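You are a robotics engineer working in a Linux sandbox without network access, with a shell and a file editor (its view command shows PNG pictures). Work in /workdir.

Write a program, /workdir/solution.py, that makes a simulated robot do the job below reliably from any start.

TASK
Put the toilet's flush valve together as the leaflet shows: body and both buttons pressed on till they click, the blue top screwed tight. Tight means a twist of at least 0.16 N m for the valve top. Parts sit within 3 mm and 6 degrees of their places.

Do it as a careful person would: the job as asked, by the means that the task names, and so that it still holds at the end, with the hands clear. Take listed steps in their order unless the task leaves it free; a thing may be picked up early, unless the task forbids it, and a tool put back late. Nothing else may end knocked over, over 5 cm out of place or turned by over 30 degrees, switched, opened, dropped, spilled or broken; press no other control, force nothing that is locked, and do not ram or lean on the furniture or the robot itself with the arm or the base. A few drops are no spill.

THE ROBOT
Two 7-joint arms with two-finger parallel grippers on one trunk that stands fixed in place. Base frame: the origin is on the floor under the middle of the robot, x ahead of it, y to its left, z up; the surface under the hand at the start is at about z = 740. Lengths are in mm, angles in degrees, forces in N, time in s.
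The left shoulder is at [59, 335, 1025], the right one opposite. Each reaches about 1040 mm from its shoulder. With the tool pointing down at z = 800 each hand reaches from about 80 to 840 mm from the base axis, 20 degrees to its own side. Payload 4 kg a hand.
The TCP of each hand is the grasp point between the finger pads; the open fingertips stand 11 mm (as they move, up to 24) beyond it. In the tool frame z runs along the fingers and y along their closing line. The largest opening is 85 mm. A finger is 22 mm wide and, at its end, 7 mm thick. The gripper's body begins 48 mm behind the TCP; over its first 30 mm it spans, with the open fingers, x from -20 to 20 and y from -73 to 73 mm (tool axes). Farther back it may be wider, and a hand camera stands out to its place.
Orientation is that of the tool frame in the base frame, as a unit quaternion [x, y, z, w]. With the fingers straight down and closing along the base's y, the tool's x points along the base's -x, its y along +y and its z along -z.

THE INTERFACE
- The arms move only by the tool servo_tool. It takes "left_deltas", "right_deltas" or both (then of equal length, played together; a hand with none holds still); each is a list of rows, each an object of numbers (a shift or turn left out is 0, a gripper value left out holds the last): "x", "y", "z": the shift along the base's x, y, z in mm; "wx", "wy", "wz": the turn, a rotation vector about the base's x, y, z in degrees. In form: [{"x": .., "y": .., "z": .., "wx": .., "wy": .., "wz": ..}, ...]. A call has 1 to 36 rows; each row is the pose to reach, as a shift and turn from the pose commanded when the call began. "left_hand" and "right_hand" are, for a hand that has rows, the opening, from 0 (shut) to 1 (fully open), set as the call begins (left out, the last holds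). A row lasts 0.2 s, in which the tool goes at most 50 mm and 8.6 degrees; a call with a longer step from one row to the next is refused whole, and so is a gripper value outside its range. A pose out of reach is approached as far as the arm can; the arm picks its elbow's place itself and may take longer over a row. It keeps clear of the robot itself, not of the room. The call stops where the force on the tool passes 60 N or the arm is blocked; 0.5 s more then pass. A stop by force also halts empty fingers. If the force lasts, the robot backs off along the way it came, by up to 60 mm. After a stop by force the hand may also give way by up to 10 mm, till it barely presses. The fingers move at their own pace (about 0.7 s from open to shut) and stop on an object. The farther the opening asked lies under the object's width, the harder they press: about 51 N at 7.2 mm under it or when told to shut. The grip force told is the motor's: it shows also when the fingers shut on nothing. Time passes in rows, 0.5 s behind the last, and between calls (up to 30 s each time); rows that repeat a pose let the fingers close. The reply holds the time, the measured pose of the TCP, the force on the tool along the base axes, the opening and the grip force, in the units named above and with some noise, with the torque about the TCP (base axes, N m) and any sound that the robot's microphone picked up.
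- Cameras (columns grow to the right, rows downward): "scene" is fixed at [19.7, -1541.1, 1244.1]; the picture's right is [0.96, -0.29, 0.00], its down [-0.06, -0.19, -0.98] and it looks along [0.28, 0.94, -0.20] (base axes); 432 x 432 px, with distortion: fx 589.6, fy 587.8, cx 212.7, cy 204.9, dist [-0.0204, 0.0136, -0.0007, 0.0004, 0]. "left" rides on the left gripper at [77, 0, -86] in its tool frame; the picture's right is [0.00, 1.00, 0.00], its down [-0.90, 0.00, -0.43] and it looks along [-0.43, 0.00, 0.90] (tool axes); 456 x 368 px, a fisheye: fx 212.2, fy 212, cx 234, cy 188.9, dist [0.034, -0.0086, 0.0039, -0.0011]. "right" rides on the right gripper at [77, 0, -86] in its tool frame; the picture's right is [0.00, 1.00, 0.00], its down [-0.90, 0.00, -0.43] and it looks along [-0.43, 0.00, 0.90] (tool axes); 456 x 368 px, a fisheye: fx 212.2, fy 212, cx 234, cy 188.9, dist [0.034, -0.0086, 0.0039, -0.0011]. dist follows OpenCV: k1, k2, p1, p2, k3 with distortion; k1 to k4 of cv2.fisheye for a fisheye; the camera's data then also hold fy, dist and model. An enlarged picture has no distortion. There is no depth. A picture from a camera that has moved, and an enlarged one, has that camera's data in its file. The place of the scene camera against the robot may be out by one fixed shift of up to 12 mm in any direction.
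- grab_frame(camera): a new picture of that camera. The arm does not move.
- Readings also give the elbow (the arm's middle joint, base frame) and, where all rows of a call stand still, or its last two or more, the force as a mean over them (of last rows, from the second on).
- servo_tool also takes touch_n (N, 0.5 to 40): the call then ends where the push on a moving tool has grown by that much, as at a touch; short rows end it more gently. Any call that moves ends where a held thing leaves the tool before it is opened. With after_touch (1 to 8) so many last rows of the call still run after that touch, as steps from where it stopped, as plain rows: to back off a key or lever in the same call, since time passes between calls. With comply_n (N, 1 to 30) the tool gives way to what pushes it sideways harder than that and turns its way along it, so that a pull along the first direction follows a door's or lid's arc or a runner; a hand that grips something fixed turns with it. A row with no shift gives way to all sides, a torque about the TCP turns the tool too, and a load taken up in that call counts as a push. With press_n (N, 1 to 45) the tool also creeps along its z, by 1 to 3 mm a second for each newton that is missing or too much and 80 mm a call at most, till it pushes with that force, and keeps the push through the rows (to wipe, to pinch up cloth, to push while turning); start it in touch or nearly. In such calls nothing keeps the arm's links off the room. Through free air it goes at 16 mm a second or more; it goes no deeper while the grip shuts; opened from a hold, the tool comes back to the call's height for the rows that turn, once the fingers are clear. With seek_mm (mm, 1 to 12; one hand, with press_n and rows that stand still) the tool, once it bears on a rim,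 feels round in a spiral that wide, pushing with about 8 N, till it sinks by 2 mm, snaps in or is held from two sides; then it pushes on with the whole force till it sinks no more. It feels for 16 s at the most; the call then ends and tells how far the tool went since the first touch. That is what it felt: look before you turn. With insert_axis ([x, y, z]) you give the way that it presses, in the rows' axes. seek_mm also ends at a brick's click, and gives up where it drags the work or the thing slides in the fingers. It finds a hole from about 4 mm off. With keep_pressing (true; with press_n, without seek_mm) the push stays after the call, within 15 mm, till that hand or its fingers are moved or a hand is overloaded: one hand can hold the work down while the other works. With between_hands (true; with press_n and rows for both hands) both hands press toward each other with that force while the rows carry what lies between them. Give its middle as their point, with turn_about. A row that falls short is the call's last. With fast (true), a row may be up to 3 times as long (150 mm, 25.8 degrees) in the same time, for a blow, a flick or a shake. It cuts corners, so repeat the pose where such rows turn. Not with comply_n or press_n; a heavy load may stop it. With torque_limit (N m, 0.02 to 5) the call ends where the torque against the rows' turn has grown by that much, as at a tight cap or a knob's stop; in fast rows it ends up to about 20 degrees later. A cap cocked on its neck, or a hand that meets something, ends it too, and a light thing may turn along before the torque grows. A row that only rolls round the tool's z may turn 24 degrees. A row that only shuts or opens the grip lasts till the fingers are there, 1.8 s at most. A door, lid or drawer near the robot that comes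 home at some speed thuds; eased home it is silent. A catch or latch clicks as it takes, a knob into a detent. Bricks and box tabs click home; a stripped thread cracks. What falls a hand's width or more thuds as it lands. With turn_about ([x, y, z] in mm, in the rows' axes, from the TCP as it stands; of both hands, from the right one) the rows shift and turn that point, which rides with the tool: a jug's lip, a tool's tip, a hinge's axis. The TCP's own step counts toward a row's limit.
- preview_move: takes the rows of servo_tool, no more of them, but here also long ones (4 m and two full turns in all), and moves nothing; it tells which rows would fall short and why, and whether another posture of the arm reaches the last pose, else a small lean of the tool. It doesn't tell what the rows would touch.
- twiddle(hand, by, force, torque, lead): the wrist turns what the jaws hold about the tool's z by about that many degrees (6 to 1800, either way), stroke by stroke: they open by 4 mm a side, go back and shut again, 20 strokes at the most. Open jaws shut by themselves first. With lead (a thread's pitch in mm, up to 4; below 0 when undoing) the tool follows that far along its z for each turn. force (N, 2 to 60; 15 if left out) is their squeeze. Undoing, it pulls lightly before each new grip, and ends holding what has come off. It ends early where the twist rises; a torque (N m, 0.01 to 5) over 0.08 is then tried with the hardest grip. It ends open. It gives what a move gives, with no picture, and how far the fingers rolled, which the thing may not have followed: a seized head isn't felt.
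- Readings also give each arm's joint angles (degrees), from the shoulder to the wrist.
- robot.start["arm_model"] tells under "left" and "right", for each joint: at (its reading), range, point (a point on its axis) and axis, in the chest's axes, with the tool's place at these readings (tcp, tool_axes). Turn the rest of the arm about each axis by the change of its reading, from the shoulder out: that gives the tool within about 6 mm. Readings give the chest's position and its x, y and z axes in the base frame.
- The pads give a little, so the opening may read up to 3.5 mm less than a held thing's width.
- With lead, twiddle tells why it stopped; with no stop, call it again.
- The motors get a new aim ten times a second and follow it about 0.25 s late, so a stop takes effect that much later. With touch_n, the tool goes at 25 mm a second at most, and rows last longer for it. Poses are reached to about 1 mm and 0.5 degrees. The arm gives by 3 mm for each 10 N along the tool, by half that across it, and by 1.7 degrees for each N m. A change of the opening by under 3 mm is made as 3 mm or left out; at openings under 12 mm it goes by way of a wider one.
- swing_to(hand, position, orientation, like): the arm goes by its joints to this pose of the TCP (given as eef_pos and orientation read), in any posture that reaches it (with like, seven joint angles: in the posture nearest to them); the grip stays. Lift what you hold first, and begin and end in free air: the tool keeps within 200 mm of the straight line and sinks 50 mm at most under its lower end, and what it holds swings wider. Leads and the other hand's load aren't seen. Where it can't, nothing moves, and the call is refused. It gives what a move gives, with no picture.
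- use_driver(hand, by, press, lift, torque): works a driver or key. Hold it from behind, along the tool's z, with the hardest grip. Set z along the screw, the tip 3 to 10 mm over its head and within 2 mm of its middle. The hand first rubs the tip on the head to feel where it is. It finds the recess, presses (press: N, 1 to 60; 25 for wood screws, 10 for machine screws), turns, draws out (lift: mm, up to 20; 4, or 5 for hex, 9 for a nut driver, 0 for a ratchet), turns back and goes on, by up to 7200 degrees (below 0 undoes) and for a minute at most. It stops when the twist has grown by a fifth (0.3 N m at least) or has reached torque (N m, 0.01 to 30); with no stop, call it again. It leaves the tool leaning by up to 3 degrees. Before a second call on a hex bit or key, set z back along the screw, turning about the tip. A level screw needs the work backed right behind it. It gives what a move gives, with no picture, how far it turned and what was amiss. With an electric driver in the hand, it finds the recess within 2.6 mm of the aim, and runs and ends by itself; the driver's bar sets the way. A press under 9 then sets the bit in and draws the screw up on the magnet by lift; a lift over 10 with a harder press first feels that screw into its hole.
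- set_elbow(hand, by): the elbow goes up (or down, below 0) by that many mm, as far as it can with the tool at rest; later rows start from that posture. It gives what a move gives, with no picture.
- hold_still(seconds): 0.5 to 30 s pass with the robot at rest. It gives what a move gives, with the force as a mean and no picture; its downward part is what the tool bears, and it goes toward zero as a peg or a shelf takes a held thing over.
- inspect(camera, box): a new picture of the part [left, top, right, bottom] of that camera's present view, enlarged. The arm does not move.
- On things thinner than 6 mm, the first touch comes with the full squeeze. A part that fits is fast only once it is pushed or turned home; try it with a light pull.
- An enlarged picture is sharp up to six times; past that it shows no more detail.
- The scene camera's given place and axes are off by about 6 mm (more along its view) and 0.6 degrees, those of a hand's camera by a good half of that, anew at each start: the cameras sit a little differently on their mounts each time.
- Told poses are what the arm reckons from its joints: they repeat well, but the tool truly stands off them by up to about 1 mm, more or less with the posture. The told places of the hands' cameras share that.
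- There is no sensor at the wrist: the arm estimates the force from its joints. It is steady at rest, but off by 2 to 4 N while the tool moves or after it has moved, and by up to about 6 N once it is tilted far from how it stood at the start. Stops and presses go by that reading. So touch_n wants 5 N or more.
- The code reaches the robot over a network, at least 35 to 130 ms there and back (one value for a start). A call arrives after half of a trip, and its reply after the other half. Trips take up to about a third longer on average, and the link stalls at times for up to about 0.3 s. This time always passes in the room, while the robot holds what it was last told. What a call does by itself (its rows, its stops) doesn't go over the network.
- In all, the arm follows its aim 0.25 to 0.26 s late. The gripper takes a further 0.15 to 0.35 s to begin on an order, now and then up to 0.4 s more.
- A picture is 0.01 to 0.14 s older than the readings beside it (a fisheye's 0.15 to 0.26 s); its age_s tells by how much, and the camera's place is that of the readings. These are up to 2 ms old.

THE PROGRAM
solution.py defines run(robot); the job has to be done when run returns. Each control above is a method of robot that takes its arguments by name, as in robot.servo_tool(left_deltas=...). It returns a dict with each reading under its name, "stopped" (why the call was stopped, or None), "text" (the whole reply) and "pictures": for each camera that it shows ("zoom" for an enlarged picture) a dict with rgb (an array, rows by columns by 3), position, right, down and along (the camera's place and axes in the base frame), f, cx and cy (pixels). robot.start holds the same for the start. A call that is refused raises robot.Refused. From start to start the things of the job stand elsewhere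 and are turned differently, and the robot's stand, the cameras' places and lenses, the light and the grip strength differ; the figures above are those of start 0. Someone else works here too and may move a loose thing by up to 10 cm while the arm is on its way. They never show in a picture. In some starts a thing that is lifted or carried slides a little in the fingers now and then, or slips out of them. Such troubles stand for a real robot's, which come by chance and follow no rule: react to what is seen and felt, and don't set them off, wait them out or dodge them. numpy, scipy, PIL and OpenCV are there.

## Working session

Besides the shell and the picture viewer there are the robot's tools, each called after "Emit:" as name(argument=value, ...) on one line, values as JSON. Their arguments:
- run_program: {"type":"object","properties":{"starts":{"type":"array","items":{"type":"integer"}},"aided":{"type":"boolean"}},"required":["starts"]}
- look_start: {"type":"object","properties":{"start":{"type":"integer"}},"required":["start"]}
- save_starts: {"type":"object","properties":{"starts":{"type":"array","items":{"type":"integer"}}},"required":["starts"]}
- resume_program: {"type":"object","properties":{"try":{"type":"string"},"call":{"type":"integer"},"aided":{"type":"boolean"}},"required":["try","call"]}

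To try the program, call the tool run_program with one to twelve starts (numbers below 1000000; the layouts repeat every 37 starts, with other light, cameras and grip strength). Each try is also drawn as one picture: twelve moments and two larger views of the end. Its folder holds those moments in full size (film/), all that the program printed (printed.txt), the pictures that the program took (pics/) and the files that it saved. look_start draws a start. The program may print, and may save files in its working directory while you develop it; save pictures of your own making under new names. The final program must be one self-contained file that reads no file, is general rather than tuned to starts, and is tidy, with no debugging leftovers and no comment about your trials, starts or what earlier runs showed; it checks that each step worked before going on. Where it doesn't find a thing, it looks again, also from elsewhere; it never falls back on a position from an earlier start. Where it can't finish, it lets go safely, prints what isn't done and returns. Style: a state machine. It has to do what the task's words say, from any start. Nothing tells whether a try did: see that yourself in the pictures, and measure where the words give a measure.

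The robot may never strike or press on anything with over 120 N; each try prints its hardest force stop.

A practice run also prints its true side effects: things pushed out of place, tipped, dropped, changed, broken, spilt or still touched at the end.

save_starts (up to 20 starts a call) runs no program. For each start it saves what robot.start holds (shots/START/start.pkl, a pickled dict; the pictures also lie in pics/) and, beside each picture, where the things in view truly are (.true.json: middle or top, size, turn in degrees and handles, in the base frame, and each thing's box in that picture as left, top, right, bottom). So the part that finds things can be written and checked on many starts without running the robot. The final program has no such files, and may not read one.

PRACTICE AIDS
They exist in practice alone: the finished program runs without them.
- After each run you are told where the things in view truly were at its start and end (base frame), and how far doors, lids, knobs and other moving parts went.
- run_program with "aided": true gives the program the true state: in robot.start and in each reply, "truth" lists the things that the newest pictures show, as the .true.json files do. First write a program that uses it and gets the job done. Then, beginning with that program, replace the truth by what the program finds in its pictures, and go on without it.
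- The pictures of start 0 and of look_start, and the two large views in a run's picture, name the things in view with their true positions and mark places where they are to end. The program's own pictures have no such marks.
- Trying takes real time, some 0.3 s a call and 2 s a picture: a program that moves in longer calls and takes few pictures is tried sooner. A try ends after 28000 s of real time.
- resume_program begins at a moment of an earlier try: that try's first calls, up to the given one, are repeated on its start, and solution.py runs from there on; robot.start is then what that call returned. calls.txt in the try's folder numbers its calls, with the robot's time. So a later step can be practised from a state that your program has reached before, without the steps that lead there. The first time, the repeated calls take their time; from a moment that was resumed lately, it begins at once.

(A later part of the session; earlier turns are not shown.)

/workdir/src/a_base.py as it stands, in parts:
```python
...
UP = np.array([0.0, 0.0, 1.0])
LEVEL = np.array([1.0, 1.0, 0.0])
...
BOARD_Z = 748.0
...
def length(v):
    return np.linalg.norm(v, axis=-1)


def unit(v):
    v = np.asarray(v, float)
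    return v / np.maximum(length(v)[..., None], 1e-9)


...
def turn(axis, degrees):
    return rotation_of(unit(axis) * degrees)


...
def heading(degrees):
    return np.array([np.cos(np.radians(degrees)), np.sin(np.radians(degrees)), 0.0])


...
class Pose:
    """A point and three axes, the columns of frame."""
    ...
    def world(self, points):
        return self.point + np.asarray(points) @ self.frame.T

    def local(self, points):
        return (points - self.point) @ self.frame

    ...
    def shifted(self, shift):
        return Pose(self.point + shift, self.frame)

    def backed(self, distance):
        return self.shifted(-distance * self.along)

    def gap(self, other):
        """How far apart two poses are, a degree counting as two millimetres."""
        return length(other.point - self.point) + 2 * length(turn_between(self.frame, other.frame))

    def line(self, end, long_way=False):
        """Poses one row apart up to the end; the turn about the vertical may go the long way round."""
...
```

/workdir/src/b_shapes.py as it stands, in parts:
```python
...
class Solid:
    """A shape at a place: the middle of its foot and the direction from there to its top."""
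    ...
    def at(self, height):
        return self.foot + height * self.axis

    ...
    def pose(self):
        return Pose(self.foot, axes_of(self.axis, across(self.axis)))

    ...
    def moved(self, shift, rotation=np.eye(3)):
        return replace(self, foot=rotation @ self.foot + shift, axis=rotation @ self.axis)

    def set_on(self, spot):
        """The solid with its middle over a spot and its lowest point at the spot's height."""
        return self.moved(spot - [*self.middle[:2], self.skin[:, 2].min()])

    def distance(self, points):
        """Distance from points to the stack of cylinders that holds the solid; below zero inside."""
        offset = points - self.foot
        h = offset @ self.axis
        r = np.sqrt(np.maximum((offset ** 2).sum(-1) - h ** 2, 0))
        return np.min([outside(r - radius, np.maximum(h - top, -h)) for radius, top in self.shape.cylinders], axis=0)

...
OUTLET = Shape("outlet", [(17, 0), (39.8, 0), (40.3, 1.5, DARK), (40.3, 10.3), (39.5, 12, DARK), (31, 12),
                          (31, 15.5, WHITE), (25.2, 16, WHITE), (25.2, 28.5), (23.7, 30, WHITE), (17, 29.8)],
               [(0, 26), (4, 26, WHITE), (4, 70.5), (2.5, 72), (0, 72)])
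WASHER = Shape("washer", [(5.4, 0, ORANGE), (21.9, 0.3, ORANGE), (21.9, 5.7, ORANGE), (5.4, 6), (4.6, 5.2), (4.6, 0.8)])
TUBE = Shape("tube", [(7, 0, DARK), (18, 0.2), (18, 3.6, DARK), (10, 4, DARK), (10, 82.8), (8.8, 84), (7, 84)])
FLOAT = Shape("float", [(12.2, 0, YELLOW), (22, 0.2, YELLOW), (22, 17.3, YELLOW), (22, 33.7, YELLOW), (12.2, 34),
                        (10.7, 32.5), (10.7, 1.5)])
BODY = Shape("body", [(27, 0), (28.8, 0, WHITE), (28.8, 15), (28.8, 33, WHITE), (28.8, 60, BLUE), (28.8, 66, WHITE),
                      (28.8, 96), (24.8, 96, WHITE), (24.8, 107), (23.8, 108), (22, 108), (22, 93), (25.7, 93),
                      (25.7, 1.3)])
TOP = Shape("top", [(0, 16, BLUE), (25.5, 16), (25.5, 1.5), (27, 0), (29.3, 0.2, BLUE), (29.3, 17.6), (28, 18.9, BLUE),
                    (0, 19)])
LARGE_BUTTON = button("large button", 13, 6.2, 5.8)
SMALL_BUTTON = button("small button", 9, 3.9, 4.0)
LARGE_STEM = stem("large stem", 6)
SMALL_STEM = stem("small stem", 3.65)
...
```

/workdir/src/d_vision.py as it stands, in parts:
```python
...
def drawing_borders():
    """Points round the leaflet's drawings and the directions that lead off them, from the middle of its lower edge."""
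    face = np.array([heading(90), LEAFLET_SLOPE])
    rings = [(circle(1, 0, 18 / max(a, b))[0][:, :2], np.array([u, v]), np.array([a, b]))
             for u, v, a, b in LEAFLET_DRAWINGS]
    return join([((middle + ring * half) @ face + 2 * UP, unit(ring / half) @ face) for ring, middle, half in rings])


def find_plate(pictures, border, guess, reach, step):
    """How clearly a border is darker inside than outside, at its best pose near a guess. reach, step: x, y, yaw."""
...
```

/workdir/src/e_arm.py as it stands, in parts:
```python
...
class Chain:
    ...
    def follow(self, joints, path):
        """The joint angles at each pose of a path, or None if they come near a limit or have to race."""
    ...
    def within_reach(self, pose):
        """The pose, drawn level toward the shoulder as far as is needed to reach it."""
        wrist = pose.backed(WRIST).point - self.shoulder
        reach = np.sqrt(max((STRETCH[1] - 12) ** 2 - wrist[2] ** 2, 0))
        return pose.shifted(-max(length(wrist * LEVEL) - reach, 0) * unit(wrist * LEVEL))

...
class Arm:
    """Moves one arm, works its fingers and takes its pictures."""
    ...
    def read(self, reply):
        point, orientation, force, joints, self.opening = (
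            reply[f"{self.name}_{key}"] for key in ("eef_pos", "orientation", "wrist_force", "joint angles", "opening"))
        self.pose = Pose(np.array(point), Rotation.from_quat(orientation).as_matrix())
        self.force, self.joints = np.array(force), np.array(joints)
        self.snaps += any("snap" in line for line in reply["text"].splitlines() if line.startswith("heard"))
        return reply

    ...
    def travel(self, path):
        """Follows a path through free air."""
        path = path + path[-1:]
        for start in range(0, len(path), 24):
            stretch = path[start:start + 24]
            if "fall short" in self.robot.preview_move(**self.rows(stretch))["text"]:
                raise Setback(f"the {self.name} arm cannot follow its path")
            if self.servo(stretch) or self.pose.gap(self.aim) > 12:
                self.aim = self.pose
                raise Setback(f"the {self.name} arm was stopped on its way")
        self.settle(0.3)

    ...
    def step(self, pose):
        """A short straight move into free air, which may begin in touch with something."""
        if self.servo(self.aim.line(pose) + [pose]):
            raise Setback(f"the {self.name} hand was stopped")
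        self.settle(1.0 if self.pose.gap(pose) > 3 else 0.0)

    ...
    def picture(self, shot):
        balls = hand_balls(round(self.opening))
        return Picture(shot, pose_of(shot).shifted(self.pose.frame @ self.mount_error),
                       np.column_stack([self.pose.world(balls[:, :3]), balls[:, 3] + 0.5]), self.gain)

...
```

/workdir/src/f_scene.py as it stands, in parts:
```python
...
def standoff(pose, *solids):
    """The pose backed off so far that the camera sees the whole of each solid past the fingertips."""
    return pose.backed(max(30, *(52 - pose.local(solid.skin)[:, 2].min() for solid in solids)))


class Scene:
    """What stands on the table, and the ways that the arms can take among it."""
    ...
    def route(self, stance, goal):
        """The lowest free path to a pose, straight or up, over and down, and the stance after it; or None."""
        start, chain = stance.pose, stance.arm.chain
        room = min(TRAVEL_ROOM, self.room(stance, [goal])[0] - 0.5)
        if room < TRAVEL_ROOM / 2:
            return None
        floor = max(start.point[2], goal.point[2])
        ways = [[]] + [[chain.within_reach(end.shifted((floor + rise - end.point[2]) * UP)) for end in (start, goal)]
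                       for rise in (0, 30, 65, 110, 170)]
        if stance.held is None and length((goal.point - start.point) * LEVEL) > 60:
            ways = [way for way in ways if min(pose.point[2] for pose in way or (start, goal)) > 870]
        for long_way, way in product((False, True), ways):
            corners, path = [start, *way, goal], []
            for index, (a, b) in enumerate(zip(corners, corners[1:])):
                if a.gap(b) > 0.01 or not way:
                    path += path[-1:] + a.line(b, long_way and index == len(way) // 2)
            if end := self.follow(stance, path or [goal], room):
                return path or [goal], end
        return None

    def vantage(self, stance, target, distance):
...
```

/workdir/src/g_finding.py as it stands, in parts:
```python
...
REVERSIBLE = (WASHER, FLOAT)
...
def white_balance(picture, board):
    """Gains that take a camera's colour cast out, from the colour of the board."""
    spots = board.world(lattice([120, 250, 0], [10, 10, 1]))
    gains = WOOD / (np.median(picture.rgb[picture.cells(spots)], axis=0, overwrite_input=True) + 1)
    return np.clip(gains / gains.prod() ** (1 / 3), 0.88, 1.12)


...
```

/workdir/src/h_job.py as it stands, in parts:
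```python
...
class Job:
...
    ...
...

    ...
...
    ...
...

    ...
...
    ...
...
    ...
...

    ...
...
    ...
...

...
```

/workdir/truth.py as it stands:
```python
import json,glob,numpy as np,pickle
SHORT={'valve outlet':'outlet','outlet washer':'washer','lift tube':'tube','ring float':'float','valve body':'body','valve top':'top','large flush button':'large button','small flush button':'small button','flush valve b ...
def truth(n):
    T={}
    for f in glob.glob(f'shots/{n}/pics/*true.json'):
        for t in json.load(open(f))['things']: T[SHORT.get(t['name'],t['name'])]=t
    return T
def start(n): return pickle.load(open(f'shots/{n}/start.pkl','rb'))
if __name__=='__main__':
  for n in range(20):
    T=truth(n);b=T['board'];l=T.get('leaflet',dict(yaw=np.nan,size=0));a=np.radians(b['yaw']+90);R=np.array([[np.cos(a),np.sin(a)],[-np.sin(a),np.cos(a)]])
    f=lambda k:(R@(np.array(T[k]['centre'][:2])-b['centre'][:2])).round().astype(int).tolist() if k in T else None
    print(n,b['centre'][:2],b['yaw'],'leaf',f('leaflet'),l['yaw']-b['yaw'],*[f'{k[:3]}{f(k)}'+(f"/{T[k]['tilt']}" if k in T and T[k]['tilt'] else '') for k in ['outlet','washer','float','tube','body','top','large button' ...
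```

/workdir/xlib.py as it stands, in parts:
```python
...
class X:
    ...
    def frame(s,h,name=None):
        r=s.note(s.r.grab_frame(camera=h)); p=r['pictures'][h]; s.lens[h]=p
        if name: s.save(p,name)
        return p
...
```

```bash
    return edges * (0.2 + np.prod(colours, axis=0) ** (1 / len(colours))) * picture.shows(spots) * unknown[cells]


def resting_poses(shape, spot):
    """The ways in which a shape may stand, lean or lie at a spot."""
    slender = shape.height > 2.5 * shape.radius
    tilts = (0, 24, 50, 93, 180) if slender else (0, 15, 32, 90, 160, 180)
    tilts = [tilt for tilt in tilts if tilt < 120 or shape not in REVERSIBLE]
    spacing = 15 if slender else 26
    counts = [max(1, round(360 / spacing * np.sin(np.radians(tilt)))) for tilt in tilts]
    return [Solid(shape, spot, turn(heading(360 * index / count), tilt) @ UP).set_on(spot)
            for tilt, count in zip(tilts, counts) for index in range(count)]


def soft(residuals, limit):
    """Residuals that level off, for what is likely but not certain."""
    residuals = np.atleast_1d(residuals)
    return residuals / np.sqrt(1 + residuals @ residuals / limit ** 2)


def at_rest(low, high, propped):
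    """A prior for a solid that rests between two heights: likely standing or lying flat, unless it may be propped."""
    def prior(solid):
        bottom, rise = solid.skin[:, 2].min(), solid.axis[2]
        slope = -0.1 if solid.shape is TUBE else 0.0
        lean = solid.axis[:2] / 0.006 if abs(rise) > 0.7 else [(rise - slope) / 0.02, 0]
        return np.concatenate([soft((bottom - np.clip(bottom, low, high)) / 1.0, 5),
                               soft(lean, 3.8 if propped else 5), [3.0 * (rise < -0.7)]])
    return prior


def near(expected, spread, tilt):
    """A prior for a solid near an expected one; spread is along x, y and z, tilt in degrees."""
    return lambda solid: np.concatenate([(solid.foot - expected.foot) / spread,
                                         np.degrees(solid.axis - expected.axis) / tilt])


def in_hand(tool, expected):
    """A prior for a load: centred between the pads, and likely but not certain to be as it was gripped."""
    def prior(solid):
        held = tool.take(solid)
        return np.concatenate([[held.middle[1] / 0.3, held.axis[1] / 0.008],
                               soft((held.middle - expected.middle) / 2, 3),
                               soft((held.axis - expected.axis) / 0.03, 3)])
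    return prior


def best_of(solids):
    return max(solids, key=lambda solid: solid.score)


def find_loose(arm, scene, shape, spot, reach, known=()):
    """The best match for a loose part within reach of a spot, in any pose of rest or in one of the known poses."""
    low, high, propped = scene.ground(shape, spot)
    picture = arm.zoom(spot, shape.size + reach + 4)
    prior, others = at_rest(low, high, propped), scene.neighbours(shape, spot)
    guesses = resting_poses(shape, spot * LEVEL + (low + high) / 2 * UP)
    solid = best_of([fit(picture, guesses, (reach, reach, (high - low) / 2), prior, others, tries=8),
                     *(fit(picture, [guess], (reach, reach, 0), prior, others, tries=2) for guess in known)])
    if shape in REVERSIBLE and solid.axis[2] < 0:
        return replace(solid, foot=solid.at(shape.height), axis=-solid.axis)
    return solid


def find_upright(picture, expected, reach, others, rise=0):
    """The best match for an upright solid within reach of where it is expected, and within rise of that height."""
    return fit(picture, [expected], (reach, reach, rise), near(expected, [reach, reach, rise + 0.5], rise + 0.5),
               others, tries=4)


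def find_stems(picture, top, others):
    """The two stems on the valve's top, the large one first."""
    centre = top.at(TOP.height)
    guesses = [Solid(LARGE_STEM, centre + 12 * heading(yaw), UP) for yaw in range(0, 360, 15)]
    large = find_upright(picture, fit(picture, guesses, (2, 2, 0), near(guesses[0], [30, 30, 0.5], 0.5), others),
                         2, others)
    small = Solid(SMALL_STEM, centre - 16 * unit((large.foot - centre) * LEVEL), UP)
    seen = find_upright(picture, small, 1.5, [large, *others])
    return large, seen if seen.score > SURE else small


def find_load(arm):
    """What an arm holds, in its tool's axes: as the camera shows it or, failing that, as it was gripped."""
    tool, middle = arm.pose, arm.held.middle
    turns = [turn(heading(90), degrees) for degrees in (0, 12, -12, 25, -25)]
    guesses = [tool.place(arm.held.moved(middle - turned @ middle, turned)) for turned in turns]
    picture = arm.zoom(guesses[0].middle, arm.held.shape.size + 14)
    seen = fit(picture, guesses, (8, 8, 8), in_hand(tool, arm.held))
    return tool.take(seen) if seen.score > FAINT else arm.held
E
cat > src/h_job.py <<'E'


# --------------------------------------------------------------------------------------------------------- job

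@dataclass(frozen=True)
class Part:
    """How a part is gripped and where it belongs.

    The fingers read width on it and are sent deeper by squeeze. Set down with a tilt of slack, it rights itself.
    Its seat is a height on the axis of its base; it rests proud of the seat until it is pressed or screwed on.
    """
    shape: Shape
    width: float
    squeeze: float
    heights: tuple
    depths: tuple
    slack: float
    base: Shape = None
    seat: float = 0.0
    proud: float = 0.0

    def grips(self, solid):
        leans = [lean for lean in (0, 20, 45, 60, 75, 90, 120, 135, 150) if abs(lean - solid.tilt) < 58]
        return [Grip(self.width, min(self.width + spare, FULL_OPENING), height, depth, sign * lean,
                     0.5 * (lean / 45) ** 2 + 0.3 * (sign * lean > 0) + 0.4 * (spare < 15)
                     + 0.6 * self.heights.index(height) + 0.5 * self.depths.index(depth))
                for lean, spare, height, depth in product(leans, (18, 10), self.heights, self.depths)
                for sign in ((1, -1) if lean else (1,))]


PARTS = [Part(OUTLET, 50.4, 8, (26,), (8,), 10),
         Part(WASHER, 43.5, 4, (5,), (4.5, 3.5), 60, OUTLET, 30),
         Part(TUBE, 19.6, 8, (66, 45), (14, 9, 5), 10, OUTLET, 36),
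         Part(FLOAT, 43.9, 4, (24, 17), (12, 7), 24, TUBE, 4),
         Part(BODY, 57.0, 8, (82, 62), (14, 9), 10, OUTLET, 16, 1.5),
         Part(TOP, 58.0, 8, (12,), (8, 5), 45, BODY, 96.5, 9.2),
         Part(SMALL_BUTTON, 17.8, 8, (11, 9), (7, 4), 24, SMALL_STEM, 0, 1.5),
         Part(LARGE_BUTTON, 25.9, 8, (11, 9), (7, 4), 30, LARGE_STEM, 0, 1.5)]
SEARCH_ORDER = (FLOAT, WASHER, TOP, OUTLET, BODY, TUBE, LARGE_BUTTON, SMALL_BUTTON)
STEMS = (LARGE_STEM, SMALL_STEM)
HOLD_GRIPS = [Grip(57.0, 80, 54, 11.5, 86), Grip(57.0, 80, 51, 11.5, 86, 0.3)]
TWIST_GRIP = Grip(58.0, 73, 12, 8)
THREAD_LEAD, TIGHT_TORQUE = 3.0, 0.4
MAX_SETBACKS = 12


class State(Enum):
    SURVEY = "surveying the table"
    CHOOSE = "choosing a grip"
    SEARCH = "searching"
    PICK = "picking up"
    INSERT = "inserting"
    SET_DOWN = "setting down"
    CHECK = "checking"
    PRESS = "pressing"
    HOLD = "holding the valve"
    TIGHTEN = "tightening"
    RECOVER = "recovering"
    FINISH = "finishing"


@dataclass(frozen=True, eq=False)
class Plan:
    """An arm's path to the standoff from a thing, and the grip and pose with which it goes on from there."""
    arm: Arm
    path: list
    shape: Shape
    grip: Grip
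    pose: Pose


class Job:
    """The state machine. Each state is the method of that name: it returns the next state or raises a Setback."""

    def __init__(self, robot):
        self.robot, self.arms = robot, [Arm(robot, "left"), Arm(robot, "right")]
        self.arm, self.holder = self.arms[0], None
        self.scene, self.plan = None, None
        self.todo, self.valve = list(PARTS), set()
        self.setbacks, self.troubled = Counter(), None
        self.tried, self.false_spots, self.last_seen = [], [], {}
        self.clicks_before, self.carries = 0, 0

    def run(self):
        state = State.SURVEY
        while state is not State.FINISH:
            try:
                state = getattr(self, state.name.lower())()
            except (Setback, self.robot.Refused) as trouble:
                print(f"{self.part.shape.name}, {state.value}: {trouble}")
                self.setbacks[self.part] += 4 if state is State.SEARCH else 1
                self.troubled = self.troubled if state is State.RECOVER else state
                state = State.RECOVER if self.setbacks[self.part] < MAX_SETBACKS else State.FINISH
        self.finish()

    @property
    def part(self):
        return self.todo[0]

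    @property
    def things(self):
        return self.scene.things

    @property
    def clicked(self):
        return sum(arm.snaps for arm in self.arms) > self.clicks_before

    # ---- states

    def survey(self):
        """Finds the board and the leaflet, then looks for the parts on each half of the board."""
        pictures = [arm.look() for arm in self.arms]
        clarity, board = find_plate(pictures, board_border(), Pose(np.array([550, 0, BOARD_Z]), np.eye(3)),
                                    [300, 300, 64], np.array([18, 18, 4.0]))
        if clarity < LIKELY:
            for arm in self.arms:
                arm.travel(arm.aim.line(Pose(arm.aim.point + [0, 0, 25], turn(UP, 20 * arm.side) @ arm.aim.frame)))
            raise Setback("the board is not in view")
        _, leaflet = find_plate(pictures, drawing_borders(), Pose(board.world([220, -130, -8]), board.frame),
                                [90, 160, 21], np.array([8, 8, 3.0]))
        self.scene = scene = Scene([arm.chain.shoulder for arm in self.arms], board, leaflet)
        pictures = []
        for arm in self.arms:
            centre = board.world([0, 165 * arm.side, 0])
            self.view(centre, 340, [arm])
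            pictures.append(arm.look())
            arm.gain = white_balance(pictures[-1], scene.board)
            _, scene.board = find_plate(pictures, board_border(), scene.board, [12, 12, 3], np.array([4, 4, 1.0]))
            self.scan(centre, SEARCH_ORDER)
        _, scene.leaflet = find_plate(pictures, drawing_borders(), leaflet, [24, 24, 6], np.array([6, 6, 2.0]))
        return State.CHOOSE

    def choose(self):
        """Plans how to take the next part: straight to its seat if possible, or else to a better spot first."""
        if len(self.valve) == 1 and not self.scene.handy(self.things[OUTLET].foot):
            self.todo, self.valve = list(PARTS), set()
        shape = self.part.shape
        solid = self.things.get(shape)
        if solid is None:
            return State.SEARCH
        if shape is OUTLET and solid.tilt < 5 and self.scene.handy(solid.foot):
            self.things[OUTLET] = Solid(OUTLET, solid.foot * LEVEL + BOARD_Z * UP, UP)
            self.valve.add(OUTLET)
            return self.advance()
        for goals in (self.seat_goals(), self.spare_goals(solid.middle)):
            self.plan = goals and self.plan_reach(shape, self.part.grips(solid), self.stances(),
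                                                  lambda stance: self.can_deliver(stance, goals))
            if self.plan:
                return State.PICK
        self.forget(shape)
        raise Setback("no arm can take it")

    def search(self):
        """Looks for the part from place after place, beginning where it was last."""
        shape, board = self.part.shape, self.scene.board
        last = self.last_seen.get(shape, board.point) * LEVEL + BOARD_Z * UP
        places = board.world(lattice([110, 320, 0], [110, 160, 1]))
        for centre in [last, *sorted(places, key=lambda place: length(place - last))]:
            self.view(centre, 300)
            self.scan(centre, [shape])
            if shape in self.things:
                return State.CHOOSE
        raise Setback("it is nowhere to be seen")

    def pick(self):
        part = self.part
        arm = self.reach(self.plan)
        solid = self.forget(part.shape)
        arm.grip(part.width - part.squeeze)
        if not arm.pinching or arm.opening > part.width + 3:
            self.release(arm, solid)
            raise Setback("the fingers did not close on it")
        arm.held, self.carries = arm.aim.take(solid), 0
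        lifted = self.scene.lift(self.stance(arm))
        arm.step(lifted.pose if lifted else arm.aim.shifted(24 * UP))
        if not arm.pinching:
            raise Setback("it slipped out of the fingers")
        return State.INSERT

    def insert(self):
        """Carries the part to the valve, looks where its seat is and lowers it there."""
        arm, part = self.arm, self.part
        self.carries += 1
        way = self.carries <= 4 and self.scene.delivery(self.stance(arm), self.seat_goals())
        if not way:
            return State.SET_DOWN
        self.go(arm, way[0])
        if self.locate(part.base) > 15:
            raise Setback("the valve has moved")
        self.lower(self.seat_goals()[0])
        self.valve.add(part.shape)
        self.troubled = None
        return State.CHECK

    def set_down(self):
        """Sets the part on a free spot, from where it can be gripped anew."""
        arm, shape = self.arm, self.part.shape
        load = arm.pose.place(arm.held)
        way = self.scene.delivery(self.stance(arm), self.spare_goals(load.middle))
        if not way:
            self.put_down_here(arm)
            raise Setback("there is no way to a free spot")
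        self.go(arm, way[0])
        self.lower(way[1])
        self.setbacks[self.part] += 1
        self.observe(shape, 20)
        return State.CHOOSE if self.setbacks[self.part] < MAX_SETBACKS else State.FINISH

    def check(self):
        """Looks whether the part is on its seat; after a setback, from a fresh viewpoint."""
        part, shape = self.part, self.part.shape
        if self.troubled:
            self.view(self.things[part.base].foot * LEVEL + self.valve_height() * UP, 200)
        self.locate(part.base)
        if shape in self.things and shape not in self.valve:
            return State.CHOOSE
        expected = Solid(shape, self.seat_goals()[0].spot, UP)
        seen = find_upright(self.arm.zoom(expected.middle, shape.size + 20), expected, 5,
                            self.scene.neighbours(shape, expected.middle), rise=4 + part.proud / 2)
        offset = seen.foot - expected.foot
        if seen.score < LIKELY or length(offset * LEVEL) > 4.5 or not -part.proud - 5 < offset[2] < 5 or seen.tilt > 7:
            self.valve.discard(shape)
            self.forget(shape)
            if seen.score > SURE:
                self.things[shape] = seen
            self.setbacks[part] += 1
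            return State.CHOOSE
        self.things[shape] = expected.moved(offset * LEVEL)
        self.valve.add(shape)
        if shape is TOP:
            return State.HOLD
        return State.PRESS if part.proud and not self.clicked else self.advance()

    def press(self):
        """Pushes on the part with the fingertips, harder and harder, until it clicks."""
        shape = self.part.shape
        opening = 42 if shape is BODY else 0
        arm = self.reach(self.plan_reach(shape, [Grip(opening, opening, shape.height, -5)], self.stances()))
        start = arm.aim
        harder = arm.feel(start.backed(-13))
        while harder and not self.clicked and length(arm.aim.point - start.point) < 30:
            harder = arm.push(2.0, start.point)
        arm.step(standoff(start, self.things[shape]))
        if not self.clicked:
            raise Setback("it did not click")
        self.locate(shape)
        return self.advance()

    def hold(self):
        """One hand takes the valve's body from the side, so that the other can turn the top."""
        arm = self.reach(self.plan_reach(BODY, HOLD_GRIPS, self.stances(), self.plan_twist))
        self.holder = arm
        arm.grip(HOLD_GRIPS[0].width - 8)
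        if not arm.pinching:
            raise Setback("the fingers did not close on the body")
        return State.TIGHTEN

    def tighten(self):
        """Screws the top down until the twist rises, and checks that it has sunk to its seat."""
        arm = self.reach(self.plan_twist(self.holder.stance))
        seated = Solid(TOP, self.things[BODY].at(self.part.seat), UP)
        arm.grip(TWIST_GRIP.width - 3)
        arm.feel(arm.aim.backed(-4), 5)
        tight = arm.screw(1500, THREAD_LEAD, TIGHT_TORQUE)
        proud = arm.pose.point[2] - TWIST_GRIP.pose(seated, arm.pose.frame[:, 1]).point[2]
        arm.step(standoff(arm.aim, self.things[TOP]))
        if not tight or proud > 3:
            raise Setback("the twist did not rise at its seat")
        self.things[TOP] = seated
        self.release(self.holder, self.things[BODY])
        self.holder = None
        self.locate(LARGE_STEM)
        return self.advance()

    def recover(self):
        """Takes stock of the hands after a setback, frees them and tells where to go on."""
        for arm in self.arms:
            arm.pause()
            if arm.held is not None and not arm.pinching:
                self.last_seen[arm.held.shape], arm.held = arm.pose.point, None
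            elif arm.held is None and (arm.pinching or arm is self.holder):
                self.release(arm)
        self.holder = None
        if self.arm.held is not None:
            return State.INSERT
        if self.troubled is State.SURVEY:
            return State.SURVEY
        at_valve = self.troubled in (State.INSERT, State.CHECK, State.PRESS, State.HOLD, State.TIGHTEN)
        return State.CHECK if at_valve and self.part.base else State.CHOOSE

    def finish(self):
        """Lets go of everything, takes the hands away and tells what is not done."""
        for arm in sorted(self.arms, key=lambda arm: arm.pose.point[2], reverse=True) if self.scene else ():
            try:
                if arm.held is not None:
                    self.put_down_here(arm)
                elif arm.pinching:
                    self.release(arm)
                self.park(arm)
            except (Setback, self.robot.Refused) as trouble:
                print(f"{State.FINISH.value}: {trouble}")
        left = ", ".join(part.shape.name for part in self.todo)
        print(f"Not done: {left}." if left else "The valve is assembled.")

    def advance(self):
        self.todo.pop(0)
        self.tried, self.troubled, self.clicks_before = [], None, sum(arm.snaps for arm in self.arms)
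        return State.CHOOSE if self.todo else State.FINISH

    # ---- looking

    def view(self, target, distance, arms=None):
        """Brings the camera of the handier arm over a target."""
        for arm in arms or sorted(self.arms, key=lambda arm: length(target - arm.chain.shoulder)
                                  - 80 * (arm is self.arm)):
            if path := self.scene.vantage(self.stance(arm), target, distance):
                self.go(arm, path)
                return arm.calibrate()
        raise Setback("no arm can look there")

    def scan(self, centre, shapes):
        """Looks more closely at the likeliest spots in view for each shape, and keeps the best matches."""
        scene, overview = self.scene, self.arm.zoom(centre, 0.63 * length(self.arm.pose.world(CAMERA_AT) - centre))
        ground = scene.board.world(lattice([220, 440, 0], [4, 4, 1]) + [36, 0, 0])
        weights = (scene.off_leaflet(ground) > 0) * (1 - 0.6 * ramp(scene.off_board(ground), 50, 120))
        for shape in shapes:
            spots = ground + min(shape.height / 2, 20) * UP
            known = [solid for key, solid in self.things.items() if key in self.valve or solid.score > SURE]
            scores = weights * likelihood(overview, shape, spots, known)
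            scores *= scores > (0.5 if shape.size > 20 else 0.1)
            for spot in (spot for key, spot in self.false_spots if key is shape):
                scores[length((spots - spot) * LEVEL) < shape.size] /= 2
            for spot in spots[peaks(scores, spots, 4, 1.2 * shape.size)]:
                best = self.things[shape].score if shape in self.things else LIKELY
                if best > SURE:
                    break
                solid = find_loose(self.arm, scene, shape, spot, 0.8 * shape.size + 6)
                if solid.score > best:
                    self.things[shape] = solid
                else:
                    self.false_spots.append((shape, spot))

    def observe(self, shape, reach):
        """Looks again at a loose part and tells how far it is from where it was thought to be."""
        known = self.forget(shape)
        seen = find_loose(self.arm, self.scene, shape, known.middle, reach, [known])
        if seen.score < (FAINT if length(seen.middle - known.middle) < 5 else LIKELY):
            raise Setback("it is not where it was")
        self.things[shape] = seen
        return length(seen.middle - known.middle) + angle(seen.axis, known.axis)

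    def locate(self, shape):
        """Finds the valve by one of its parts and tells how far it has moved."""
        arm, known = self.arm, self.things[TOP if shape in STEMS else shape]
        load = [arm.pose.place(arm.held)] if arm.held is not None else []
        others = [self.things[key] for key in self.valve if key is not known.shape]
        for reach in (6, 120):
            picture = arm.zoom(known.middle, known.shape.size + reach + 6)
            seen = find_upright(picture, known, reach, others + load)
            if seen.score > LIKELY:
                break
        else:
            raise Setback("the valve is not in sight")
        shift = (seen.foot - known.foot) * LEVEL
        self.things.update({key: self.things[key].moved(shift) for key in self.valve})
        if shape in STEMS and LARGE_BUTTON not in self.valve:
            buttons = [self.things[key] for key in self.valve & {SMALL_BUTTON}]
            stems = find_stems(picture, self.things[TOP], load + buttons)
            if stems[0].score < LIKELY:
                raise Setback("the stems are not in sight")
            self.things.update(zip(STEMS, stems))
            self.valve.update(STEMS)
        return length(shift)

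    def forget(self, shape):
        """Takes a thing out of the scene, keeping its place as the one to search first."""
        solid = self.things.pop(shape, None)
        if solid is not None:
            self.last_seen[shape] = solid.middle
        return solid

    # ---- planning

    def partner(self, arm):
        return self.arms[arm is self.arms[0]]

    def stance(self, arm):
        """An arm's stance beside the other one, which will be parked unless it holds the valve."""
        other = self.partner(arm)
        return replace(arm.stance, other=other.stance if other is self.holder else other.parked)

    def stances(self):
        return [self.stance(arm) for arm in self.arms]

    def valve_height(self):
        return max(self.things[key].at(key.height)[2] for key in self.valve)

    def seat_goals(self):
        part = self.part
        if part.base is None:
            return []
        spot = self.things[part.base].foot + (part.seat + part.proud) * UP
        return [Goal(spot, self.valve_height() + TRAVEL_ROOM + 2 - spot[2],
                     self.things[TOP if part.base in STEMS else part.base])]

    def spare_goals(self, near):
        part = self.part
        slacks = {0: 0.0, part.slack / 2: 0.3, part.slack: 0.6, 90: 3.0}
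        return [Goal(spot, 25, None, slack, cost + slacks[slack]) for slack in slacks
                for cost, spot in self.scene.free_spots(part.shape, near, 20 if part.shape is OUTLET else 250)]

    def can_deliver(self, stance, goals):
        """Whether the part, gripped in this stance, can be lifted and brought to one of the goals."""
        shape = self.part.shape
        solid = self.things.pop(shape)
        lifted = self.scene.lift(replace(stance, held=stance.pose.take(solid)))
        way = lifted and self.scene.delivery(lifted, goals)
        self.things[shape] = solid
        return way

    def plan_reach(self, shape, grips, stances, allows=bool):
        """The easiest way to a grip on a thing whose stance allows what is to follow; grips that failed come last."""
        options = []
        for stance in stances:
            grasps = [(cost + 2 * sum(pose.gap(tried) < 70 for tried in self.tried), stance, grip, pose)
                      for cost, grip, pose in self.scene.grasps(stance, shape, grips)]
            options += cheapest([(grasp[0], (grasp[0], grasp[1:])) for grasp in grasps], 14)
        for stance, grip, pose in cheapest(options, len(options)):
            way = self.scene.route(replace(stance, opening=grip.opening), standoff(pose, self.things[shape]))
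            there = way and self.scene.follow(way[1], way[1].pose.line(pose), 0.3)
            if there and allows(replace(there, opening=grip.width)):
                return Plan(stance.arm, way[0], shape, grip, pose)
        return None

    def plan_twist(self, holding):
        return self.plan_reach(TOP, [TWIST_GRIP], [replace(self.partner(holding.arm).parked, other=holding)])

    # ---- moving

    def park(self, arm):
        """Takes an arm aside and into its usual posture."""
        parked = arm.parked
        if arm.aim.gap(parked.pose) > 10:
            stance = replace(arm.stance, other=self.partner(arm).stance)
            high = arm.chain.within_reach(arm.aim.shifted(max(1020 - arm.aim.point[2], 0) * UP))
            way = self.scene.route(stance, parked.pose) or self.scene.route(stance, high)
            if way is None:
                raise Setback(f"the {arm.name} arm has no way aside")
            arm.travel(way[0])
            if abs(arm.joints - parked.joints).max() > 20:
                arm.swing(parked)

    def go(self, arm, path):
        if self.partner(arm) is not self.holder:
            self.park(self.partner(arm))
        self.arm = arm
        arm.travel(path)

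    def reach(self, plan):
        """Follows a plan to its standoff, looks at the thing again and brings the open fingers round it."""
        if plan is None:
            raise Setback("no arm can get there")
        arm, shape, grip = plan.arm, plan.shape, plan.grip
        arm.grip(grip.opening)
        self.tried.append(plan.pose)
        self.go(arm, plan.path)
        moved = self.locate(shape) if shape in self.valve else self.observe(shape, 12)
        pose = grip.pose(self.things[shape], plan.pose.frame[:, 1])
        if moved > 15 or self.scene.grip_room(arm.stance, shape, grip, [pose])[0] < -0.3:
            raise Setback("it lies otherwise than it seemed")
        start = pose.backed(min(pose.local(arm.aim.point) @ -UP, 52 - pose.local(self.things[shape].skin)[:, 2].min() - 15))
        arm.step(start)
        if arm.feel(pose) and arm.feel(pose) and length(arm.pose.point - pose.point) > 2:
            arm.step(standoff(pose, self.things[shape]))
            raise Setback("the fingers met something")
        return arm

    def lower(self, goal):
        """Looks how the load sits in the fingers, lowers it onto a goal, lets go and backs off."""
        arm, side = self.arm, self.arm.aim.frame[:, 1]
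        arm.step(goal.over(goal.pose(arm.held, side)))
        arm.held = find_load(arm)
        pose = goal.pose(arm.held, side)
        if not arm.pinching or self.scene.release_room(arm.stance, [pose])[0] < -2.5:
            raise Setback("it has shifted in the fingers")
        arm.step(goal.over(pose))
        for force in (6.5, 12):
            touched = arm.feel(pose.shifted(-8 * UP), force)
            arrived = touched and arm.pinching and arm.pose.point[2] < pose.point[2] + 3.5
            if arrived or not arm.pinching:
                break
        if not arrived:
            arm.step(goal.over(pose))
            raise Setback("it did not come to rest at its place")
        load = self.things[arm.held.shape] = pose.place(arm.held)
        self.release(arm, load, goal.target or load)

    def release(self, arm, *solids):
        """Opens the fingers and backs off from the solids."""
        arm.held = None
        arm.grip(max(arm.opening, self.part.width if solids else 0) + RELEASE)
        arm.step(standoff(arm.aim, *solids) if solids else arm.aim.backed(70))

    def put_down_here(self, arm):
        """Lowers the load straight down until it rests on something, and lets go."""
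        load = arm.pose.place(arm.held)
        arm.feel(arm.aim.shifted((TABLE_Z - 3 - load.skin[:, 2].min()) * UP))
        load = arm.pose.place(arm.held)
        self.last_seen[load.shape] = load.middle
        self.release(arm, load)


def run(robot):
    Job(robot).run()
E
./build.sh; wc -l solution.py
```

```text
1744 solution.py
```

```bash
cd /workdir && cat > ed.py <<'E'
def sub(f,a,b,n=1):
    f='/workdir/src/'+f if not f.startswith('/') else f
    s=open(f).read(); assert a in s,(f,a); open(f,'w').write(s.replace(a,b,n))
E
python3 - <<'E'
from ed import sub
sub('e_arm.py','range(0, len(path), 24):\n            stretch = path[start:start + 24]','range(0, len(path), 20):\n            stretch = path[start:start + 20]')
sub('g_finding.py',', axis=0, overwrite_input=True) + 1)',', axis=0) + 1)')
sub('h_job.py','''        start = pose.backed(min(pose.local(arm.aim.point) @ -UP, 52 - pose.local(self.things[shape].skin)[:, 2].min() - 15))
        arm.step(start)
''','''        arm.step(standoff(pose, self.things[shape]).backed(-15))
''')
sub('h_job.py','''        solid = self.things.get(shape)
        if solid is None:
''','''        solid = self.things.get(shape)
        if self.part.base in STEMS and self.part.base not in self.things:
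            return State.CHECK
        if solid is None:
''')
sub('h_job.py','self.view(self.things[part.base].foot * LEVEL','self.view(self.things[OUTLET].foot * LEVEL')
sub('h_job.py','''        self.things[shape] = expected.moved(offset * LEVEL)
''','''        self.things[shape] = expected.moved(offset * LEVEL + min(offset[2] + 2, 0) * UP * (shape is TOP))
''')
sub('h_job.py','''        self.things[TOP] = seated
        self.release(self.holder, self.things[BODY])
        self.holder = None
        self.locate(LARGE_STEM)
''','''        self.release(self.holder, self.things[BODY])
        self.holder = None
''')
sub('h_job.py','''        self.todo.pop(0)
''','''        """Notes the part as being on its seat and goes on to the next."""
        part = self.todo.pop(0)
        height = self.things[part.base].foot[2] + part.seat if part.base else BOARD_Z
        self.things[part.shape] = Solid(part.shape, self.things[part.shape].foot * LEVEL + height * UP, UP)
        self.valve.add(part.shape)
''')
sub('h_job.py','''            self.things[OUTLET] = Solid(OUTLET, solid.foot * LEVEL + BOARD_Z * UP, UP)
            self.valve.add(OUTLET)
            return self.advance()''','''            return self.advance()''')
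E
cat > fake.py <<'E'
"""Planner test: the job with true layouts, emulated joints and no vision.  fake.py k n [drop]"""
import vis,sys
from vis import *
from truth import start,truth
SH={s.name:s for s in (OUTLET,WASHER,TUBE,FLOAT,BODY,TOP,LARGE_BUTTON,SMALL_BUTTON)}
def tsolid(name,t,sc):
    sh=SH[name]; c=np.array(t['centre'],float); yaw=t['yaw']-(90 if 'button' in name else 0)
    if t['tilt']>40: a=turn(heading(yaw+90),t['tilt'])@UP
    else:
        out=sc.board.local(c)/[145,280,1e9]; d=sc.board.frame[:,int(abs(out[1])>abs(out[0]))]*np.sign(out[np.argmax(abs(out))])
        a=turn(np.cross(UP,d),t['tilt'])@UP
    if name=='tube' and t['tilt']==48: a=turn(sc.leaflet.frame[:,1],48)@UP
    return Solid(sh,c-a*(14.5 if sh is TOP else sh.height/2),a,.8)
class FArm(Arm):
    rowsn=0
    def servo(s,path,**o):
        c=s.chain.follow(s.joints,path)
        if c is None: LOG.append('!JOINTS'); c=[s.joints]
        s.joints=c[-1]; s.pose=s.aim=path[-1]; FArm.rowsn+=len(path)*(1 if not o else 1)+3
    def travel(s,path): s.servo(path)
    def feel(s,pose,force=6.5):
        a=s.aim; n=length(pose.point-a.point)
        hit=s.held is not None or J.state in('press',) and s.pose.gap(pose)<14
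        s.servo(a.line(pose.shifted(8*UP) if s.held is not None else pose)); FArm.rowsn+=n/3; return hit
    def push(s,*a): s.snaps+=1; return True
    def grip(s,o):
        s.asked=o; s.opening=o+.3; FArm.rowsn+=7
        if J.state in('pick','hold') and o<J.part.width-1 and (J.state=='pick' or o<50): s.opening=J.part.width
    def pause(s): pass
    def screw(s,*a): s.servo([s.aim.backed(-5.2)]); return True
    def swing(s,st): LOG.append('swing'); s.joints=st.joints; s.pose=s.aim=st.pose
    def zoom(s,*a): return None
    def calibrate(s): pass
def floose(arm,scene,shape,spot,reach,known=()):
    k=known[0]
    if J.state=='set_down':
        if k.tilt<50: return Solid(shape,k.foot*LEVEL+748*UP,UP,.8)
        return Solid(shape,k.foot,unit(k.axis*LEVEL),.8).set_on(k.middle*LEVEL+748*UP)
    return replace(k,score=.8)
vis.find_loose=floose
vis.find_upright=lambda p,e,*a,**k: replace(e,score=.8)
vis.find_stems=lambda p,top,o:(Solid(LARGE_STEM,top.at(19)+12*heading(40),UP,.8),Solid(SMALL_STEM,top.at(19)-16*heading(40),UP,.8))
vis.find_load=lambda arm: arm.held
RealArm=Arm; vis.Arm=FArm
class FJob(Job):
    def survey(s):
        T=truth(N); b=T['board']; board=Pose(np.array([*b['centre'][:2],748.]),turn(UP,b['yaw']+90))
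        P=[a.picture(a.lens) for a in s.arms]
        _,leaf=find_plate(P,drawing_borders(),Pose(board.world([220,-130,-8]),board.frame),[90,160,21],np.array([8,8,3.]))
        s.scene=sc=Scene([a.chain.shoulder for a in s.arms],board,leaf)
        for k in SH: sc.things[SH[k]]=tsolid(k,T[k],sc)
        if DROP:
            rng=np.random.default_rng(N+100*DROP)
            for sh in (WASHER,TUBE,FLOAT,BODY,TOP,LARGE_BUTTON,SMALL_BUTTON):
                del sc.things[sh]
                for _ in range(200):
                    spot=board.world([rng.uniform(-130,130),rng.uniform(-260,260),0]); tilt=rng.choice([0,90,90,180] if sh not in REVERSIBLE else [0,90] if sh is FLOAT else [0])
                    x=Solid(sh,spot,turn(heading(rng.uniform(0,360)),tilt+(5 if sh is TUBE and tilt==90 else 0))@UP,.8).set_on(spot)
                    if sh is TOP and tilt==180: x=Solid(sh,spot,turn(heading(rng.uniform(0,360)),160)@UP,.8).set_on(spot)
                    if min(o.distance(x.skin).min() for o in sc.things.values())>8: break
                sc.things[sh]=x
        for a in s.arms: s.view(board.world([0,165*a.side,0]),340,[a])
        return State.CHOOSE
    def search(s): s.things[s.part.shape]=s.lost; return State.CHOOSE
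    def forget(s,shape): s.lost=Job.forget(s,shape); return s.lost
    def run(s):
        state=State.SURVEY
        while state is not State.FINISH:
            s.state=state.name.lower(); t0=time.time()
            try:
                nxt=getattr(s,s.state)()
                if state is State.PICK: LOG.append(f'{s.part.shape.name[:3]}:{s.arm.name[0]}{s.plan.grip.lean}'+(f'/{s.plan.grip.depth}' if s.plan.grip.depth!=s.part.depths[0] else ''))
                if state is State.SET_DOWN: LOG.append('relay')
                if state is State.HOLD: LOG.append('hold:'+s.arm.name[0])
                if time.time()-t0>8: LOG.append(f'({s.state} {time.time()-t0:.0f}s)')
                state=nxt
            except Setback as e:
                LOG.append(f'[{s.part.shape.name[:3]} {s.state}: {e}]'); s.setbacks[s.part]+=4; s.troubled=state
                state=State.RECOVER if s.setbacks[s.part]<8 else State.FINISH
        s.state='finish'; vis.print=lambda t: LOG.append('' if 'assembled' in t else t); s.finish()
if __name__=='__main__':
  DROP=int(sys.argv[3]) if len(sys.argv)>3 else 0
  for N in (eval(sys.argv[2]) if len(sys.argv)>2 else list(range(20)))[int(sys.argv[1])::2]:
    class R: start=start(N)
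    LOG=[]; FArm.rowsn=0; t0=time.time(); J=FJob(R); J.run()
    print(N,*LOG,f'{FArm.rowsn*.2:.0f}s cpu{time.time()-t0:.0f}',flush=True)
E
cat > both.sh <<'E'
#!/bin/bash
export OMP_NUM_THREADS=1 OPENBLAS_NUM_THREADS=1
s=$1; shift
python3 $s 0 "$@" > /tmp/o0 2>&1 & python3 $s 1 "$@" > /tmp/o1 2>&1; wait; cat /tmp/o0 /tmp/o1
E
chmod +x both.sh; ./both.sh fake.py "[0,1]"
```

```text
0 was:r0 tub:r0 flo:l-20 bod:l60 top:l0 hold:l [sma pick: the left arm has no way aside] [sma pick: the left arm has no way aside] swing Not done: small button, large button. 182s cpu7
1 was:r0 tub:r0 flo:r0 bod:l-60 swing top:r0 hold:l [sma pick: the left arm has no way aside] sma:l0 swing lar:r0  247s cpu8
```

```bash
cd /workdir && python3 - <<'E'
from ed import sub
sub('h_job.py','0.5 * (lean / 45) ** 2 + 0.3 * (sign * lean > 0) + 0.4 * (spare < 15)','0.5 * (lean / 45) ** 2 + 0.7 * (lean > 0) + 0.3 * (sign * lean > 0) + 0.4 * (spare < 15)')
sub('f_scene.py','''        ways = [[]] + [[chain.within_reach(end.shifted((floor + rise - end.point[2]) * UP)) for end in (start, goal)]
                       for rise in (0, 30, 65, 110, 170)]
        if stance.held is None and length((goal.point - start.point) * LEVEL) > 60:
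            ways = [way for way in ways if min(pose.point[2] for pose in way or (start, goal)) > 870]
        for long_way, way in product((False, True), ways):
            corners, path = [start, *way, goal], []
            for index, (a, b) in enumerate(zip(corners, corners[1:])):
                if a.gap(b) > 0.01 or not way:
                    path += path[-1:] + a.line(b, long_way and index == len(way) // 2)
            if end := self.follow(stance, path or [goal], room):
                return path or [goal], end
        return None
''','''        low = min(start.point[2], goal.point[2])
        if stance.held is None and length((goal.point - start.point) * LEVEL) > 60:
            low = max(low, 875)
        heights = np.unique([low, low + 60, *np.maximum(floor + np.array([0, 30, 65, 110, 170]), low)])
        for long_way, height in product((False, True), heights):
            first, last = (chain.within_reach(end.shifted(max(height - end.point[2], 0) * UP))
                           if height > end.point[2] + 1 else end for end in (start, goal))
            path = first.line(last, long_way)
            path = (start.line(first) + [first]) * (first is not start) + path
            path += ([last] + last.line(goal)) * (last is not goal)
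            if end := self.follow(stance, path, room):
                return path, end
        return None
''')
sub('f_scene.py','''        floor = max(start.point[2], goal.point[2])
        low = min(start.point[2], goal.point[2])
''','''        low, high = sorted([start.point[2], goal.point[2]])
''')
sub('f_scene.py','np.maximum(floor + np.array','np.maximum(high + np.array')
sub('f_scene.py','end.shifted(max(height - end.point[2], 0) * UP)','end.shifted((height - end.point[2]) * UP)')
sub('f_scene.py','"""The lowest free path to a pose, straight or up, over and down, and the stance after it; or None."""','"""The lowest free path to a pose, up, over and down as needed, and the stance after it; or None."""')
E
./both.sh fake.py
```

```text
0 was:r0 tub:r0 flo:l0 bod:l60 top:l0 hold:l sma:r0 lar:r0  231s cpu6
2 swing [out survey: no arm can look there] [out survey: no arm can look there] Not done: outlet, washer, tube, float, body, top, small button, large button. 13s cpu5
4 swing was:r0 tub:r20 flo:r20 bod:r90 !JOINTS top:r0 [top hold: no arm can get there] [top hold: no arm can get there] swing Not done: top, small button, large button. 149s cpu23
6 was:l0 tub:l0 flo:l0 bod:r-60 swing top:l0 hold:l sma:r0 lar:l0  242s cpu8
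8 swing [out survey: no arm can look there] [out survey: no arm can look there] Not done: outlet, washer, tube, float, body, top, small button, large button. 13s cpu6
10 was:l0 tub:l0 flo:l0 bod:l-60 swing top:r0 hold:r swing sma:l0 lar:l-20/4  238s cpu10
12 swing [out survey: no arm can look there] [out survey: no arm can look there] Not done: outlet, washer, tube, float, body, top, small button, large button. 13s cpu5
14 was:r0 tub:r0 flo:r0 bod:r-75 top:r0 hold:r swing sma:l0 lar:l0  233s cpu10
16 was:r0 tub:l20 flo:l0 bod:l-60 top:r45/5 hold:r swing sma:l20/4 lar:l20/4  242s cpu7
18 out:r20 relay was:l0 tub:l45 flo:l20 bod:l60 top:r0 hold:r swing sma:l0 lar:r0  265s cpu6
1 was:r0 tub:r0 flo:r0 bod:l-60 swing top:r0 hold:l sma:r0 lar:r0  238s cpu6
3 was:r0 tub:l0 flo:l0 bod:l-60 top:l0 hold:l swing sma:r0 lar:r0  236s cpu8
5 swing [out survey: no arm can look there] [out survey: no arm can look there] Not done: outlet, washer, tube, float, body, top, small button, large button. 13s cpu6
7 was:l0 tub:l0 flo:l0 bod:r-60 swing top:r0 hold:r swing sma:l-75/4 lar:l0 swing  251s cpu8
9 was:r0 tub:r0 flo:l0 bod:l60 top:r0 hold:r sma:r0 lar:r0  236s cpu6
11 was:r0 tub:l0 flo:l0 bod:r-45 top:r0 hold:r sma:r-20/4 lar:r0  234s cpu6
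Traceback (most recent call last):
  File "/workdir/src/h_job.py", line 297, in finish
    self.park(arm)
    ~~~~~~~~~^^^^^
  File "/workdir/src/h_job.py", line 450, in park
    raise Setback(f"the {arm.name} arm has no way aside")
vis.Setback: the right arm has no way aside

During handling of the above exception, another exception occurred:

Traceback (most recent call last):
  File "/workdir/fake.py", line 85, in <module>
    LOG=[]; FArm.rowsn=0; t0=time.time(); J=FJob(R); J.run()
                                                     ~~~~~^^
  File "/workdir/fake.py", line 80, in run
    s.state='finish'; vis.print=lambda t: LOG.append('' if 'assembled' in t else t); s.finish()
                                                                                     ~~~~~~~~^^
  File "/workdir/src/h_job.py", line 298, in finish
    except (Setback, self.robot.Refused) as trouble:
                     ^^^^^^^^^^^^^^^^^^
AttributeError: type object 'R' has no attribute 'Refused'
```

```bash
cd /workdir && python3 - <<'E'
from vis import *
from truth import start
for n in (0,1,2,4,5,8,12,13,16,18):
    class R: start=start(n)
    o=[]
    for h in('left','right'):
        a=Arm(R,h); o+=[a.pose.point.round().astype(int).tolist(),a.joints.round().astype(int).tolist(),a.parked.joints.round().astype(int).tolist()]
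    print(n,*[str(x).replace(' ','') for x in o])
E
```

```text
0 [467,278,1049] [-10,16,-22,89,6,77,167] [-19,17,-1,82,0,81,109] [439,-138,1100] [4,18,-32,78,9,87,144] [-23,17,-5,82,2,81,108]
1 [528,127,1007] [3,34,-36,74,19,78,142] [-28,18,-13,81,4,81,105] [525,-343,995] [-39,39,-67,85,36,80,150] [-51,23,-49,81,17,84,93]
2 [455,69,1045] [21,24,-19,77,8,80,140] [-13,17,9,82,-3,81,112] [459,-386,1094] [37,18,63,85,-16,87,-154] [37,18,63,85,-16,87,-154]
4 [542,380,1014] [15,27,33,80,-15,77,-161] [15,27,33,80,-15,77,-161] [526,-138,1007] [2,32,-35,75,18,78,143] [-27,18,-12,81,4,81,106]
5 [583,74,1028] [15,42,-28,52,18,89,144] [-23,17,-6,82,2,81,107] [504,-373,1035] [29,24,52,86,-19,79,-155] [29,24,52,86,-19,79,-155]
8 [454,72,1047] [21,24,-19,77,8,80,140] [-12,17,9,82,-3,81,112] [536,-406,996] [30,39,70,84,-37,83,-139] [30,39,70,84,-37,83,-139]
12 [511,184,1044] [-16,36,-63,76,32,86,136] [-49,22,-44,81,16,83,94] [520,-331,1008] [37,31,61,87,-27,78,-154] [37,31,61,87,-27,78,-154]
13 [456,61,1022] [24,26,-16,79,7,76,140] [-10,17,12,82,-4,81,113] [451,-303,1094] [-46,30,-82,84,30,91,146] [-55,26,-56,81,21,85,89]
16 [511,185,1018] [-6,29,-38,80,18,77,147] [-30,18,-15,81,5,81,105] [514,-177,996] [-10,33,-48,82,25,76,141] [-38,19,-27,81,8,82,101]
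18 [519,161,1041] [0,29,-34,74,16,82,147] [-26,17,-10,82,3,81,106] [486,-245,1056] [-28,30,-66,82,27,85,143] [-48,22,-43,81,15,83,95]
```

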